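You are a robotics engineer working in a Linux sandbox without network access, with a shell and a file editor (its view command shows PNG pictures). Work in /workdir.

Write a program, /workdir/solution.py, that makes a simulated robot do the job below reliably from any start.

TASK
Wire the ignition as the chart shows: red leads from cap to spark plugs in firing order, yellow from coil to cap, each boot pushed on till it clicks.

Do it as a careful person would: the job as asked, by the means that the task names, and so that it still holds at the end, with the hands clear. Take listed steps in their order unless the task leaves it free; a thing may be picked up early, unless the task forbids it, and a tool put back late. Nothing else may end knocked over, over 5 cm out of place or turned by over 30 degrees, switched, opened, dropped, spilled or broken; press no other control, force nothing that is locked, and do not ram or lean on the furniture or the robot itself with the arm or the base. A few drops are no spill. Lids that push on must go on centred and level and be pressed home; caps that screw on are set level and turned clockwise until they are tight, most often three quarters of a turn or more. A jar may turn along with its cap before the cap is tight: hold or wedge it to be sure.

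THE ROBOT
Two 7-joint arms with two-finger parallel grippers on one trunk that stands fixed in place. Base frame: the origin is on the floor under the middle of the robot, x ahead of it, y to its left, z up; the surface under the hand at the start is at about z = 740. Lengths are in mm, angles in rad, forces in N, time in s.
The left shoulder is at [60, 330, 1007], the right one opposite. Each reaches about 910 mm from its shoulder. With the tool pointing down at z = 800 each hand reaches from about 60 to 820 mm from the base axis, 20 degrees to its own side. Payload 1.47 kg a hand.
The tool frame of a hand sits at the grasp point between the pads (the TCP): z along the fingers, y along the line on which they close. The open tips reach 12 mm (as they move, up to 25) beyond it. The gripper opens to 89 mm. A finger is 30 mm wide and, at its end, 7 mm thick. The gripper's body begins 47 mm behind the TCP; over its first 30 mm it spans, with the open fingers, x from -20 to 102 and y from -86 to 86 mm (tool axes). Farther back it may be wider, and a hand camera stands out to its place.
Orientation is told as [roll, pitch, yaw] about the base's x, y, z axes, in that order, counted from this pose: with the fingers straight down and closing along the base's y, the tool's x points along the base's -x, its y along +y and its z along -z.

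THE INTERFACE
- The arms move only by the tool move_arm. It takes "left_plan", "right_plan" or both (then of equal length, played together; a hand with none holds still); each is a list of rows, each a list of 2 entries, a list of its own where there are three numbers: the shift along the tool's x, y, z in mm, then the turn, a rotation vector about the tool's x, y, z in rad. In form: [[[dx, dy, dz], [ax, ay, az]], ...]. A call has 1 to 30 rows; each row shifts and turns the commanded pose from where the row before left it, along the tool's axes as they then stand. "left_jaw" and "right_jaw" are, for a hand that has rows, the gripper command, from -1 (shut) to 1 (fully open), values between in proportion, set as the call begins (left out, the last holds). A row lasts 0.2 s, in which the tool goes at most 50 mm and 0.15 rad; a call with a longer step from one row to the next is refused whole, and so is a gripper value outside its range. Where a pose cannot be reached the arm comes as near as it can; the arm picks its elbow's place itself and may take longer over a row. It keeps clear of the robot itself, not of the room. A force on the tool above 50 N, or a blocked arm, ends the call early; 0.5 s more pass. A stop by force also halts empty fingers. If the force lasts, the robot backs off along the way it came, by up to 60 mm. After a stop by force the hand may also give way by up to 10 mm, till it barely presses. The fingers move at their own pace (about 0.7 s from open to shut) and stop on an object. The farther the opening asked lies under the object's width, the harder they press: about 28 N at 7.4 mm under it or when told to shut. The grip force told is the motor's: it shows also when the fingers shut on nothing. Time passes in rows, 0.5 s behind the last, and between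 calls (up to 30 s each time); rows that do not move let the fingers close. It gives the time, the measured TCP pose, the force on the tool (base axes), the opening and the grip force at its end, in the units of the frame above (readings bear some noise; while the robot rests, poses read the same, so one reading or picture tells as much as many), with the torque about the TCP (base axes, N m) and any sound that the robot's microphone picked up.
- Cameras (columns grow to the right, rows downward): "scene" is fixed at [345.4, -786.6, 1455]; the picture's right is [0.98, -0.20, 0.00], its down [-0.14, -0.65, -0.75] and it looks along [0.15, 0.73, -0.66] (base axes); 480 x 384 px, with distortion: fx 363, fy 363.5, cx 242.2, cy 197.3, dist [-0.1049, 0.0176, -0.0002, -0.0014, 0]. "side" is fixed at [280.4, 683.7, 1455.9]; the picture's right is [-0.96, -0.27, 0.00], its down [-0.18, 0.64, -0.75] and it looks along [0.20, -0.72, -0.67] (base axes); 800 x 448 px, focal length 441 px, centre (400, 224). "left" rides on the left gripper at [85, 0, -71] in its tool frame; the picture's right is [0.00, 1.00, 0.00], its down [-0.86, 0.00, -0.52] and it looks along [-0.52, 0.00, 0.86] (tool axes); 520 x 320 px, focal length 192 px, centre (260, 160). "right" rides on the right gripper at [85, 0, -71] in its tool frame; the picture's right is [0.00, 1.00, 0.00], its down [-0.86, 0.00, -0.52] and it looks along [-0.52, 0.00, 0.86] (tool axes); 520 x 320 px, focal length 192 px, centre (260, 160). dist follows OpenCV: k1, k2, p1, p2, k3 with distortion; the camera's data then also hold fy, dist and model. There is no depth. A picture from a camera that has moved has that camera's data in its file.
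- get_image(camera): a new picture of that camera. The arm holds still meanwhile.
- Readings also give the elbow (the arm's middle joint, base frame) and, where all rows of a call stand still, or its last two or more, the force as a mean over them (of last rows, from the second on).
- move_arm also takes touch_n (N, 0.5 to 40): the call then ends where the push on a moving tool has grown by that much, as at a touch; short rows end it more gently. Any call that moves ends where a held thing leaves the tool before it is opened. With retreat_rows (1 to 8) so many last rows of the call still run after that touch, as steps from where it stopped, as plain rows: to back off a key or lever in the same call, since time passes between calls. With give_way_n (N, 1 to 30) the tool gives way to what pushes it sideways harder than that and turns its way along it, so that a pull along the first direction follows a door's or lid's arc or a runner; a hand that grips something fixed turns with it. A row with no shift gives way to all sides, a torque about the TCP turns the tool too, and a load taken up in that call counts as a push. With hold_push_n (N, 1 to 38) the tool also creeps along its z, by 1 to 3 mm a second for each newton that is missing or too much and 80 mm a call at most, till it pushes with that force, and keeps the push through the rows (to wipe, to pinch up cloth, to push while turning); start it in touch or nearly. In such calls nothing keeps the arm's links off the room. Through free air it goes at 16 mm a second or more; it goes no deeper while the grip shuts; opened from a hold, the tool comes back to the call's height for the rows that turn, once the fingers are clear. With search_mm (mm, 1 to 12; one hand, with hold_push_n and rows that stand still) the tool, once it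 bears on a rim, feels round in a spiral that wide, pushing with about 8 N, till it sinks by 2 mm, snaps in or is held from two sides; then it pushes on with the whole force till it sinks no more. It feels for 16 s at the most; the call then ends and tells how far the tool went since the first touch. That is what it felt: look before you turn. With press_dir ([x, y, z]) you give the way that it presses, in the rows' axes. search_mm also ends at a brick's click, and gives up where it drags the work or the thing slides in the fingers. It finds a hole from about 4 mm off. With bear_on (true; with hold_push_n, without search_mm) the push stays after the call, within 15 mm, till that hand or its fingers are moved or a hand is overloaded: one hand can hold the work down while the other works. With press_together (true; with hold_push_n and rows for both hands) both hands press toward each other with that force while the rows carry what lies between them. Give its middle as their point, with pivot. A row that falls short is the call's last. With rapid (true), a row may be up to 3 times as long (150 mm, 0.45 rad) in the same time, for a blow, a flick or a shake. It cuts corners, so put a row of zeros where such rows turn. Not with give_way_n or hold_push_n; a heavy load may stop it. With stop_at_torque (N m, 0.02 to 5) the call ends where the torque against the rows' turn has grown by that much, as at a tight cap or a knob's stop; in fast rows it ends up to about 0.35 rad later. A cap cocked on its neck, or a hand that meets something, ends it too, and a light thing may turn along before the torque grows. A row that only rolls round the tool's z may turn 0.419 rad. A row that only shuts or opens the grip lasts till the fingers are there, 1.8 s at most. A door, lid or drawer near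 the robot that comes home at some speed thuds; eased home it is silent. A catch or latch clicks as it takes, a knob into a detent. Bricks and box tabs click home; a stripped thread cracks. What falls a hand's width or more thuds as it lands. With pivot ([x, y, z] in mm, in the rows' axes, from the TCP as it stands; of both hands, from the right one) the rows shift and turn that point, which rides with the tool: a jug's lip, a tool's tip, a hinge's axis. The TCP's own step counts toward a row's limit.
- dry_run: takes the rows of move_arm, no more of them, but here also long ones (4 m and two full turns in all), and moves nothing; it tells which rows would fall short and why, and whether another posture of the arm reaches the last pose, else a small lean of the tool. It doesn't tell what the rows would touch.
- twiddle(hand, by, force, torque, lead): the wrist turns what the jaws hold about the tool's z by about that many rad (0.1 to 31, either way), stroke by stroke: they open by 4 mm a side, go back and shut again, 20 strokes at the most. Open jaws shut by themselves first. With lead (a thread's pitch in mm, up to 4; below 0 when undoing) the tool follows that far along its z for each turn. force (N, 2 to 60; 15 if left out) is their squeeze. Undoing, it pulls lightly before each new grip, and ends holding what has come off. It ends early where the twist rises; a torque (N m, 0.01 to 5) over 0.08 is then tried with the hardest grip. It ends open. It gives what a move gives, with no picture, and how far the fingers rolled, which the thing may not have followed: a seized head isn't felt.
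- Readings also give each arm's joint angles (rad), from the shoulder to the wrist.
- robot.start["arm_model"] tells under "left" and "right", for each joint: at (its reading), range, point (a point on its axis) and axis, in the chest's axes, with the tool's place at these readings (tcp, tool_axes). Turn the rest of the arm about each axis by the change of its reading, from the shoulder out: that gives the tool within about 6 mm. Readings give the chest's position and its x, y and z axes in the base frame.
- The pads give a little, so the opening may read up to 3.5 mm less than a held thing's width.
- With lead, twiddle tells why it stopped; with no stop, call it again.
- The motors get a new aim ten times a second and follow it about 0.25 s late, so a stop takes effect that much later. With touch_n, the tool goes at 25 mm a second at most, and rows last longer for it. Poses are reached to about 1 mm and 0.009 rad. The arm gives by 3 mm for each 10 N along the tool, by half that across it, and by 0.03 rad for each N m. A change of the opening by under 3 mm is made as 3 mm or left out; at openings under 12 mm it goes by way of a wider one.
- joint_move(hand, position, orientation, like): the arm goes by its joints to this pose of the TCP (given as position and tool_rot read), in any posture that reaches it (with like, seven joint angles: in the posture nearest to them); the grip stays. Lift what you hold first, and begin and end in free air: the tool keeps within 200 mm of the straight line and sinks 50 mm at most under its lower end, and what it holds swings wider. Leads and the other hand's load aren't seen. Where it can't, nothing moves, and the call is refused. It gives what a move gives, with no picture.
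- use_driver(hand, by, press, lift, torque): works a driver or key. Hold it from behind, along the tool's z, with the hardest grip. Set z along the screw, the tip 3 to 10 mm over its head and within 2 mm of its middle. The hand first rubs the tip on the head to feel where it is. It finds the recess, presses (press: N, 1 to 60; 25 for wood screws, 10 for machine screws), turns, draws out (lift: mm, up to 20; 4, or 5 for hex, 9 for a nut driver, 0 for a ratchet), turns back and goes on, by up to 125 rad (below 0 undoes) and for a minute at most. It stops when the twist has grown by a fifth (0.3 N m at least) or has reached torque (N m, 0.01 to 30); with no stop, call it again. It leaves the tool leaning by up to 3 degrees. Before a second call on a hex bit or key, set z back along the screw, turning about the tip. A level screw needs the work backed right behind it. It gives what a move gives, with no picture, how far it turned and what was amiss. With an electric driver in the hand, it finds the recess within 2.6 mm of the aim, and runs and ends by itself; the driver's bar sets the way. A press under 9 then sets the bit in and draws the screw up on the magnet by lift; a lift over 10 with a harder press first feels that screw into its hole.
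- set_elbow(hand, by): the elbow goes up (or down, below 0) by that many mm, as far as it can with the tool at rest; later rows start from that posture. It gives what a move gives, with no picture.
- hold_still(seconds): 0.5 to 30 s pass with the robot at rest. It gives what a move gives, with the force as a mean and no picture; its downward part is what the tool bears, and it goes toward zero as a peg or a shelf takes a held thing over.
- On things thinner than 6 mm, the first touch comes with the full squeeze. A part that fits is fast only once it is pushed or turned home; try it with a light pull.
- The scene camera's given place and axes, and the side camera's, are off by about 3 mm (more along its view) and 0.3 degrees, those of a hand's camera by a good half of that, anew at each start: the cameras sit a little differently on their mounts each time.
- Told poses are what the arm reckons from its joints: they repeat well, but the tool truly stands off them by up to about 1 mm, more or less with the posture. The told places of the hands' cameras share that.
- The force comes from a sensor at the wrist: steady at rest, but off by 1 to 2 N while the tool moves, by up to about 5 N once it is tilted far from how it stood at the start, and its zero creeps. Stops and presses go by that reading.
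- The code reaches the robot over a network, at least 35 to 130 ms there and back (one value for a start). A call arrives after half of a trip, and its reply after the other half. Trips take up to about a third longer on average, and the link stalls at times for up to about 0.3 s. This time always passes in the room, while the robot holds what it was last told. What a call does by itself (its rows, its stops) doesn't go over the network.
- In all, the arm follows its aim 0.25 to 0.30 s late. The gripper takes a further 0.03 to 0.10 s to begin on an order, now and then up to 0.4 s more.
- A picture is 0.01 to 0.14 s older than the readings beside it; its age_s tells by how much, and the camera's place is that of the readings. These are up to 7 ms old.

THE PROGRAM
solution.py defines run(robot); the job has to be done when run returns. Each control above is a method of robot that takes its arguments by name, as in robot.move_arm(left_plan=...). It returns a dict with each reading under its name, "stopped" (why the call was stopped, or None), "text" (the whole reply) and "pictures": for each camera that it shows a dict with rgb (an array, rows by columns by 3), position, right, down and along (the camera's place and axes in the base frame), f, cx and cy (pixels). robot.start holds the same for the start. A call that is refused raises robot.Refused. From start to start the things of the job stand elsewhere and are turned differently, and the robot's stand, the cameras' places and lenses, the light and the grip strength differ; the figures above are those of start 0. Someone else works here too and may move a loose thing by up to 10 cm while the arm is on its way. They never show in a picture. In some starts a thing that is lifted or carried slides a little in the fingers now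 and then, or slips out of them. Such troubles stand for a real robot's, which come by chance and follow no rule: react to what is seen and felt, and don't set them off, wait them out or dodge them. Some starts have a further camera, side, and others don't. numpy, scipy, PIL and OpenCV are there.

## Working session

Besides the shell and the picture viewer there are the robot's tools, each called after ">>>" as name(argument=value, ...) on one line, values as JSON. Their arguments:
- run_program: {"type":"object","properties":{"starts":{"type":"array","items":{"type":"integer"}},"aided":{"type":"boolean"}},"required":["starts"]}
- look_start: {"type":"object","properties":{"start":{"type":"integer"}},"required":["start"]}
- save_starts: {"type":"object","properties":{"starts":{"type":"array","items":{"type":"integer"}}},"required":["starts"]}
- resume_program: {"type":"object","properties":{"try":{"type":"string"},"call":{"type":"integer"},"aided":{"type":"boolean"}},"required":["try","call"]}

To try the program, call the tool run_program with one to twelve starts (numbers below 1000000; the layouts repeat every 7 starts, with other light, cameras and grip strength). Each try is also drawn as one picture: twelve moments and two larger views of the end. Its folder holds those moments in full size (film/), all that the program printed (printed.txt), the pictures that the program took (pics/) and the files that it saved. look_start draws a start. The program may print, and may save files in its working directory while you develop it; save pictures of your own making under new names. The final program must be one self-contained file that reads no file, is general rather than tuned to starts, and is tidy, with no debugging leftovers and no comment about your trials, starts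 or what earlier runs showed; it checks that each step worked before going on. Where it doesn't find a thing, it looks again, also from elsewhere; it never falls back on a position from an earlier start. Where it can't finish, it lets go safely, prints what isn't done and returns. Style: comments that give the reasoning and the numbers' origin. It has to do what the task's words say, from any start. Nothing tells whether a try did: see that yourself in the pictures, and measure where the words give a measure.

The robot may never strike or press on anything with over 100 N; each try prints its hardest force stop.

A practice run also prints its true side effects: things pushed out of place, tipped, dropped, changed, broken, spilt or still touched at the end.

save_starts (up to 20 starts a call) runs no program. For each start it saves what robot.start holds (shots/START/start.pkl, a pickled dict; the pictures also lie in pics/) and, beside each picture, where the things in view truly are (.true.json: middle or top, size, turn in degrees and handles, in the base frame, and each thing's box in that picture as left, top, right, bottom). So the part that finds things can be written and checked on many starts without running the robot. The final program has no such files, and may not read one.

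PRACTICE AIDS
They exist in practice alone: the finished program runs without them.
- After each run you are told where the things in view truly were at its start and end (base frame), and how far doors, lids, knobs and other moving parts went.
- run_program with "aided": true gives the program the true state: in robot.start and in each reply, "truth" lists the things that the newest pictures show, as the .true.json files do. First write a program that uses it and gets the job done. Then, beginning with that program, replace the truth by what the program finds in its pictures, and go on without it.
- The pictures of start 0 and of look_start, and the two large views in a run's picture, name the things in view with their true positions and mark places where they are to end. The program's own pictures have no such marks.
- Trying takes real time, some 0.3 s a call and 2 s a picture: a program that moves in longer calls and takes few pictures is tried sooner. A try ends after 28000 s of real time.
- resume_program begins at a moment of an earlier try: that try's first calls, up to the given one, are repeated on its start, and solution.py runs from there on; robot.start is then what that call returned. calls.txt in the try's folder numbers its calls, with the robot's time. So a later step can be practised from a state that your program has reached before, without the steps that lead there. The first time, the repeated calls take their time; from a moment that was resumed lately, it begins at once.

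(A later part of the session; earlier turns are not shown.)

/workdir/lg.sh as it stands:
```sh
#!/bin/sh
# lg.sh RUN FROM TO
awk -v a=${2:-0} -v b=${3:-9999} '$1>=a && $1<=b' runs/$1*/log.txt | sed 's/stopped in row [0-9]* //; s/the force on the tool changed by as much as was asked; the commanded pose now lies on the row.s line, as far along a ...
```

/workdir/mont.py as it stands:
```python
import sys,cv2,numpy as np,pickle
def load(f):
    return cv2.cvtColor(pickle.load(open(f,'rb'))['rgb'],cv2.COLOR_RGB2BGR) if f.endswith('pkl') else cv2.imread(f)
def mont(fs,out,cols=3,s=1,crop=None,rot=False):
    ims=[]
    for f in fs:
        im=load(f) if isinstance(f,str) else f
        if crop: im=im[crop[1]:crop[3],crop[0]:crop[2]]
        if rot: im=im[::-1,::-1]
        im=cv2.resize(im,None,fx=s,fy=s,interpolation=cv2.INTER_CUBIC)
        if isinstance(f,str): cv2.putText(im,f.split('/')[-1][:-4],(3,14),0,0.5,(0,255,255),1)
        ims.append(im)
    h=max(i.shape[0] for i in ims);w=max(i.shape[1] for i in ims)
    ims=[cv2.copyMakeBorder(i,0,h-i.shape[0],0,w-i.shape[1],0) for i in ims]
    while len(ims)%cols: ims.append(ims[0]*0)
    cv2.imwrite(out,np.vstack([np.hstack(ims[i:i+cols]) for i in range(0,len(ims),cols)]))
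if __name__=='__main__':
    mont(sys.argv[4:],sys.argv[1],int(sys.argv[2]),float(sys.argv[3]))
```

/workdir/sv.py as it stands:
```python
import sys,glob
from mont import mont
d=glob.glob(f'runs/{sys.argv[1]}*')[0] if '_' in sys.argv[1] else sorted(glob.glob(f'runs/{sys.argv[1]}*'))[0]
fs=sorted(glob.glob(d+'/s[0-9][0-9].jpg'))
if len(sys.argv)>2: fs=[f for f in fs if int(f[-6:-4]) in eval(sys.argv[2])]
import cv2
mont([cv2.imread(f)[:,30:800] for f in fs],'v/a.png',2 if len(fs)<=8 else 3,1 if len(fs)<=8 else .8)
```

```bash
cd /workdir && python3 sv.py 030_start1; ./lg.sh 030_start1 0 999 200 | grep -v joint
```

```text
  25 panel [559.2  25.4 740. ] 0.45 22.2 ((290.0), (-648.0), (536.0)) {'left': (-2.0228928199791576), 'right': (0.2809573361082436)}
  29 SURVEY 1 r2 S(320,303,92) L(324,-228,-89) | r1 S(379,126,92) L(399,-406,-87) | r2 L(489,-230,-96) S(628,279,67) | y3 S(502,200,95) S(541,-170,-88) | r1 S(526,352,91) L(563,-176,-92)
  78 SURVEY 2 r-7 S(319,303,91) L(324,-228,-88) | r-7 S(380,126,93) L(400,-406,-87) | r1 S(431,301,91) L(456,-230,-86) | y2 S(499,199,86) S(483,-173,-93) | r-7 L(563,-176,-92) S(527,353,90)
 127 SURVEY 3 r-6 S(320,303,90) L(324,-228,-88) | r-7 S(380,126,91) L(400,-406,-87) | r-7 S(432,302,91) L(456,-229,-85) | y-6 S(500,200,86) S(486,-172,-87) | r1 L(474,-228,-88) S(480,303,90)
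 144 SURVEY 4 r-6 S(321,303,91) L(323,-228,-88) | r-7 S(380,126,92) L(400,-406,-86) | r-7 S(432,302,91) L(456,-229,-86) | y-6 S(486,-172,-89) S(500,200,87) | r-7 L(473,-228,-89) S(479,303,89)
 193 SURVEY 5 r-6 L(324,-227,-90) S(320,302,90) | r1 S(414,109,85) L(383,-423,-90) | r-7 S(432,301,91) L(456,-230,-86) | y-6 S(499,200,85) S(486,-172,-87) | r-7 L(473,-228,-88) S(479,303,90)
 196 Not done: no boot on the cap tower for plug 4
 196 Not done: no boot on the plug 4
 196 Not done: no boot on the cap tower for plug 2
 196 Not done: no boot on the plug 2
 196 Not done: no boot on the cap tower for plug 3
 196 Not done: no boot on the plug 3
 196 Not done: no boot on the cap tower for plug 1
 196 Not done: no boot on the plug 1
 196 Not done: no boot on the coil
 196 Not done: no boot on the cap's middle tower
```

View /workdir/v/a.png

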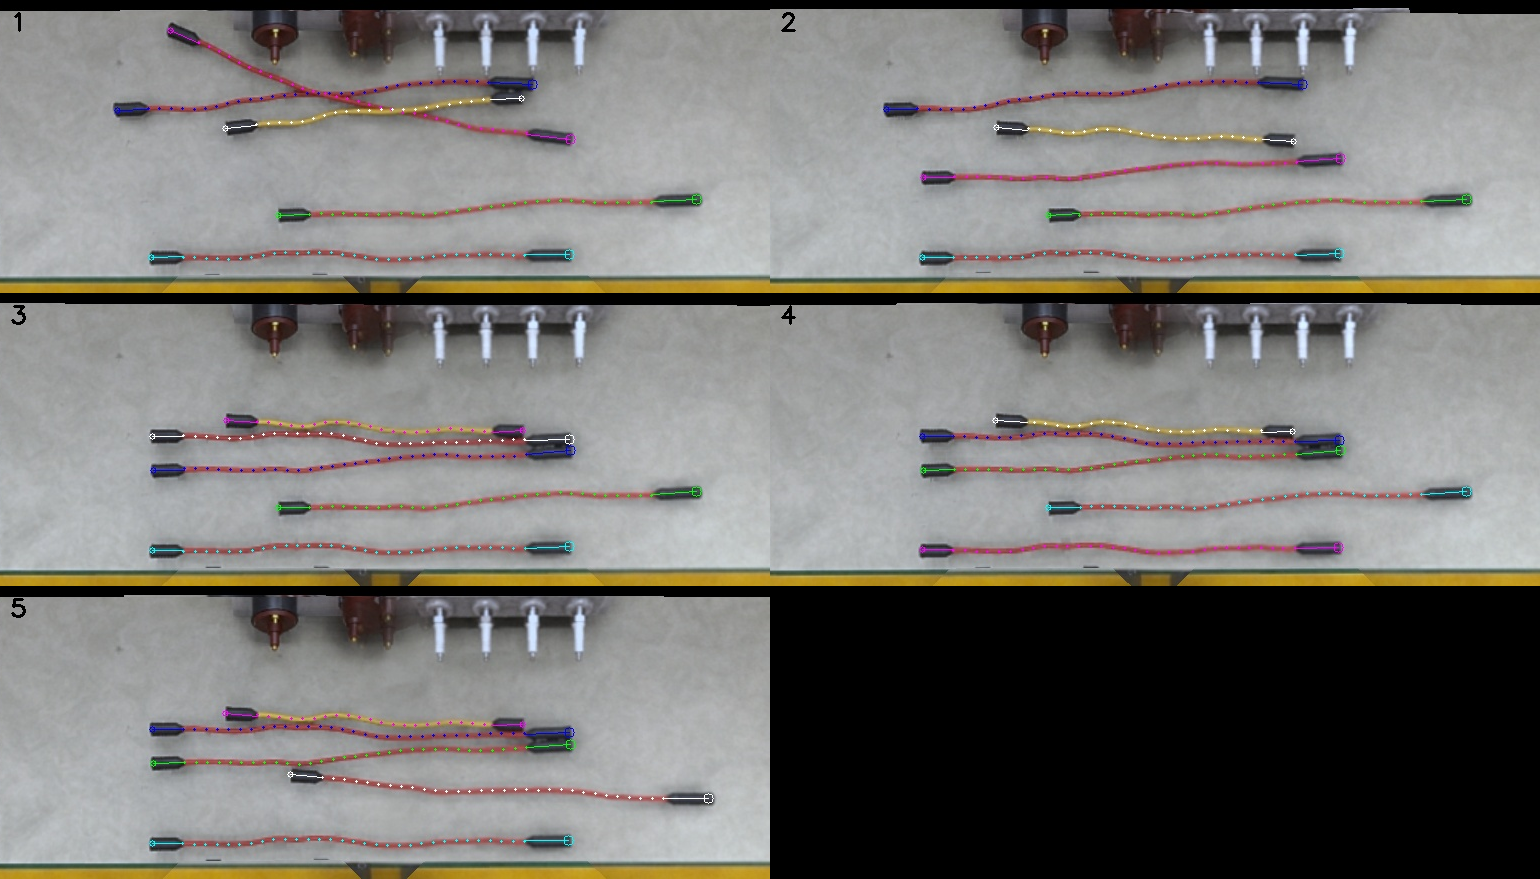

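```bash
cd /workdir && mkdir -p old/v5 && cp src/*.py old/v5/ && cat bed.py
```

```text
import dev
from dev import *
import sys,builtins
from scipy.linalg import solveh_banded
DS=8.;BT=3;BN=3;MT=.7;EI=float(os.environ.get('EI',600))
class W:
    """rod with Coulomb friction (IRLS); boots roll sideways"""
    def __init__(s,col,a,b,rng):
        s.col=col;s.kinds=['short','long' if col=='red' else 'short']
        s.n0,s.n1=5,(8 if col=='red' else 5);N=int(round(CABLE_LENGTH[col]/DS))+s.n0+s.n1+1
        d=unit(np.array(b,float)-a);t=(np.arange(N)-N/2)*DS
        s.p=(np.array(a)+b)/2+t[:,None]*d+(3*np.sin(t/45+rng.uniform(0,6)))[:,None]*[d[1],-d[0]];s.seat=[None,None]
        D=np.diff(np.eye(N),2,axis=0);k=np.full(N-2,EI);k[:s.n0]*=50;k[-s.n1:]*=50;s.K=np.kron(D.T@(k[:,None]*D),np.eye(2))
    def boot(s,i):
        q=s.p if i==0 else s.p[::-1];n=(s.n0,s.n1)[i];y=float(yaw_of(q[0]-q[n]));k=s.kinds[i]
        return Boot(k,np.r_[q[n],749]+heading(y)*BOOT_LENGTH[k]/2,y,.5,{})
    def step(s,idx,tg):
        N=len(s.p);old=s.p.copy();p=s.p.copy()
        fixed=[j for e,js in((0,[0,4]),(1,[N-1,N-5])) if s.seat[e] for j in js]
        isb=np.zeros(N,bool);isb[:s.n0]=True;isb[-s.n1:]=True
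        for it in range(3):
            u=unit(np.diff(p,axis=0));t=np.vstack([u,u[-1:]]);n=t[:,::-1]*[-1,1]
            d=np.maximum(np.linalg.norm(p-old,axis=1),0.15) if it else np.full(N,1.5)
            wt=np.where(isb,BT,1)*MT/d;wn=np.where(isb,BN,1)/d;ref=old.copy()
            for ii,r in((idx,tg),(fixed,old[fixed])): wt[ii]=wn[ii]=1e6;ref[ii]=r
            B=wt[:,None,None]*t[:,:,None]*t[:,None]+wn[:,None,None]*n[:,:,None]*n[:,None]
            H=s.K.copy().reshape(N,2,N,2);I=np.arange(N);H[I,:,I,:]+=B;g=np.einsum('nij,nj->ni',B,ref)
            U=1e5*u[:,:,None]*u[:,None];a,b=I[:-1],I[1:]
            H[a,:,a,:]+=U;H[b,:,b,:]+=U;H[a,:,b,:]-=U;H[b,:,a,:]-=U;g[1:]+=1e5*DS*u;g[:-1]-=1e5*DS*u
            H=H.reshape(2*N,2*N);p=solveh_banded(np.array([np.r_[np.diag(H,-k),np.zeros(k)] for k in range(6)]),g.ravel(),lower=True).reshape(N,2)
        p[:,0]=np.where(abs(p[:,1]+50)<262,np.minimum(p[:,0],640),p[:,0]);s.p=p
    def rad(s):
        r=np.full(len(s.p),4.5);r[:s.n0]=r[-s.n1:]=9;return r
    def shove(s,old,free,done=()):
        for o in s.world:
            if o is s or o in done or any(o.seat): continue
            D=np.linalg.norm(s.p[:,None]-o.p[None],axis=2);pen=s.rad()[:,None]+o.rad()-D
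            if pen.max()<=0: continue
            D0=np.linalg.norm(old[:,None]-o.p[None],axis=2);over=(D0<.5*(s.rad()[:,None]+o.rad())+.8).any(1)
            over=np.convolve(over,np.ones(9),'same')>0;pen[over|free]=0
            pen[((s.p-old)[:,None]*(o.p[None]-old[:,None])).sum(-1)<=0]=0
            js=[];tg=[]
            while pen.max()>.3:
                i,j=np.unravel_index(np.argmax(pen),pen.shape);t=unit(o.p[min(j+1,len(o.p)-1)]-o.p[max(j-1,0)]);n=t[::-1]*[-1,1]
                n=n*np.sign(n@(o.p[j]-old[i]));js.append(j);tg.append(o.p[j]+n*max(s.rad()[i]+o.rad()[j]-n@(o.p[j]-s.p[i]),0)*min(1,pen[i,j]/2));pen[:,max(j-6,0):j+7]=0
            if js: q=o.p.copy();o.step(js,np.array(tg));o.shove(q,np.zeros(len(q),bool),done+(s,))
    def drag(s,spot,legs,release=True,lift=9):
        N=len(s.p);i=int(np.clip(np.argmin(np.linalg.norm(s.p-spot[:2],axis=1)),1,N-2));idx=[i-1,i+1];p0=s.p[idx]-spot[:2];cur=np.r_[spot[:2],0]
        for leg in legs:
            for q in np.linspace(cur,leg,int(max(np.linalg.norm(leg[:2]-cur[:2])/4,abs(leg[2]-cur[2])/3))+2)[1:]:
                a=np.radians(q[2]);old=s.p;s.step(idx,q[:2]+p0@np.array([[np.cos(a),np.sin(a)],[-np.sin(a),np.cos(a)]]));s.shove(old,abs(np.arange(N)-i)<lift)
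            cur=leg
        for _ in range(4*release): s.step([],np.zeros((0,2)))
REAL=[[(526,305,530,-227),(548,152,433,-368),(324,315,314,-218),(379,132,373,-401),(611,302,545,-65)],[(526,354,562,-177),(380,127,399,-408),(320,304,324,-228),(630,281,488,-230),(502,201,541,-171)],[(363,165,361,-370),(337,333,317,-201),(384,290,439,-241),(449,138,556,-375),(574,263,471,-96)],[(318,272,322,-260),(464,250,463,-283),(385,170,369,-362),(572,163,554,-370),(517,111,539,-262)],[(574,300,456,-215),(404,106,427,-426),(343,382,338,-147),(404,272,558,-234),(465,230,581,-120)],[(320,187,329,-346),(415,176,436,-355),(372,163,365,-369),(448,125,598,-381),(496,296,596,-61)],[(397,168,400,-361),(375,304,322,-225),(554,118,521,-410),(425,294,421,-238),(570,329,624,-39)]]
def world(seed):
    r=np.random.default_rng(seed);U=r.uniform
    if seed<7: E=REAL[seed]
    else:
        E=[]
        for (x0,x1),(y0,y1),an,h in(((318,350),(-80,120),4,265),((360,415),(-160,-90),4,265),((410,545),(-90,90),16,265),((480,565),(-145,30),17,265),((520,600),(-80,145),18,187)):
            while 1:
                c=np.array([U(x0,x1),U(y0,y1)]);d=heading(90+U(-an,an))[:2]*h;e=(*(c+d),*(c-d))
                if min(e[0],e[2])>312 and max(e[0],e[2])<630 and all(abs(e[i]-o[i])>20 or abs(e[i+1]-o[i+1])>60 for o in E for i in(0,2)):break
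            E.append(e)
    ws=[W('red' if i<4 else 'yellow',e[:2],e[2:],r) for i,e in enumerate(E)]
    for w in ws:w.world=ws
    return ws
class FS:
    table=(290,-640,536);far=768
    def __init__(s,loops): s.t=cKDTree(np.vstack(loops+[np.full((1,2),1e4)]))
    def sample(s,P):
        r=(s.t.query(P[...,:2],distance_upper_bound=6)[0]<5)*1.;return {'red':r,'yellow':r*0,'dark':r*0}
import pickle
ST=pickle.load(open(sorted(glob.glob('/workdir/shots/*/start.pkl'))[0],'rb'))
class FH(Hands):
    def __init__(s):
        super().__init__(type('R',(),{'start':dict(ST)}))
        for h in SIDE: s.reply[h+'_joint angles']=s.arms[h].postures(s.pose(h))[3]
    def pose(s,h): return make_pose((355,170*SIDE[h],1090),0,22)
    def take_posture(s,*a): pass
    def move_both(s,*a,**k): return True
def pic(ws,txt):
    im=np.full((170,520,3),200,'u1');px=lambda p:(int((570-p[1])/2.4),int((690-p[0])/2.4))
    cv2.line(im,px((290,600)),px((290,-700)),(0,0,0))
    for lo,hi in Panel.SOLIDS: cv2.rectangle(im,px(lo[:2]+[560,25]),px(hi[:2]+[560,25]),(120,120,120),-1)
    for w in ws:
        cv2.polylines(im,[np.array([px(p) for p in w.p])],False,(0,0,220) if w.col=='red' else (0,180,220),2)
        for i in(0,1): b=w.boot(i);cv2.line(im,px(b.rear),px(b.mouth),(40,40,40),6)
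    cv2.putText(im,txt,(5,12),0,.4,(0,0,0));return im
TROUBLE=int(os.environ.get('TR',0))
def play(seed,verbose=False):
    ws=world(seed);J=Job(type('R',(),{'start':ST}));J.hands=FH();P=J.panel=Panel(560,25,0,740,22);J.sockets=P.sockets();J.table=FS.table
    log=[];ims=[];dev.print=lambda *a:log.append(' '.join(map(str,a)));rng=np.random.default_rng(seed+99)
    def survey():
        former=J.leads;J.leads=[];loops=[]
        for w in ws:
            if all(w.seat): loops.append(w.p);continue
            path=np.c_[w.p,np.full(len(w.p),745)][w.n0:-w.n1];fr=[i for i in(0,1) if not w.seat[i]]
            l=Lead(w.col,[w.boot(i) for i in fr],path[::-1] if fr==[1] else path,1.,w.seat[0] or w.seat[1]);l.w=w;l.fr=fr;J.leads.append(l)
        if verbose and not(log and log[-1].startswith('Trying again: the lead') and log[-2].startswith('Trying')): ims.append(pic(ws,log[-1][:80] if log else ''))
        if any(not 292<w.boot(i).middle[0] or abs(w.boot(i).middle[1]+50)>605 for w in ws for i in(0,1)): raise RuntimeError('OFF EDGE')
        J.leads=in_lane_order(J.leads,former,P)
        return Planner(FS(loops),J.leads,P,J.sockets)
    def trouble(l):
        if TROUBLE and l.anchor is None and rng.random()<.05:
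            d=heading(rng.uniform(0,360))[:2]*rng.uniform(50,100)
            if 315<(l.w.p+d)[:,0].min() and (l.w.p+d)[:,0].max()<630 and (l.w.p+d)[:,1].max()<520: l.w.p=l.w.p+d;raise Trouble('moved')
    def drag(h,g,l,route):
        trouble(l);legs=[np.r_[g.spot[:2]+(r-g.pose)[:2],r[3]-g.yaw] for r in route[1:3]]
        if TROUBLE and rng.random()<.04:
            f=rng.uniform(0,1);legs=[np.r_[g.spot[:2],0]*(1-f)+legs[-1]*f]
        l.w.drag(g.spot,legs)
    def plug(l,tasks):
        if len(tasks)==2:
            for g,s in tasks.values(): s.filled=True
            l.w.seat=[s,s];return
        (g,s),=tasks.values()
        trouble(l);t=float(wrap(-g.yaw));goal=np.r_[s.tip[:2]-[70+27,0],t];f=1
        if TROUBLE and rng.random()<.1:
            f=rng.uniform(.2,1);l.w.drag(g.spot,[np.r_[g.spot[:2],0]*(1-f)+goal*f],lift=28);raise Trouble('slipped')
        l.w.drag(g.spot,[goal,np.r_[s.tip[:2]-[7,0],t]],False,28);s.filled=True;l.w.seat[l.fr[l.boots.index(g.boot)]]=s
    def rake(h,g,route):
        c=g.spot-[13,0,0];w=min(ws,key=lambda w:np.linalg.norm(w.p-c[:2],axis=1).min());w.drag(c,[np.r_[c[:2]+(route[-1]-g.pose)[:2],0]],lift=0)
    J.rake=rake
    def tb(s): raise RuntimeError('take_back')
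    J.take_back=tb
    J.survey,J.drag,J.plug,J.find_panel,J.clear_hands=survey,drag,plug,lambda:0,lambda:0;res='ok'
    try: J.work()
    except (Trouble,RuntimeError) as t: res=str(t)
    if verbose<0: builtins.print('\n'.join(x[:130] for x in log[verbose-4:]));return ims[verbose:],res
    if verbose: mont(ims[verbose-1:][:24],'v/a.png',3);builtins.print('\n'.join(log[verbose-1:][:30]))
    return seed,res,sum(x.startswith('drag') for x in log)
if __name__=='__main__':
    if sys.argv[1]=='v': builtins.print(play(int(sys.argv[2]),int((sys.argv+[1])[3])))
    else:
        from multiprocessing import Pool
        R=Pool(2).map(play,eval(sys.argv[1]) if len(sys.argv)==2 else range(int(sys.argv[1]),int(sys.argv[2])),1)
        builtins.print('drags',[r[2] for r in R],np.mean([r[2] for r in R]));builtins.print([r for r in R if r[1]!='ok'])
```

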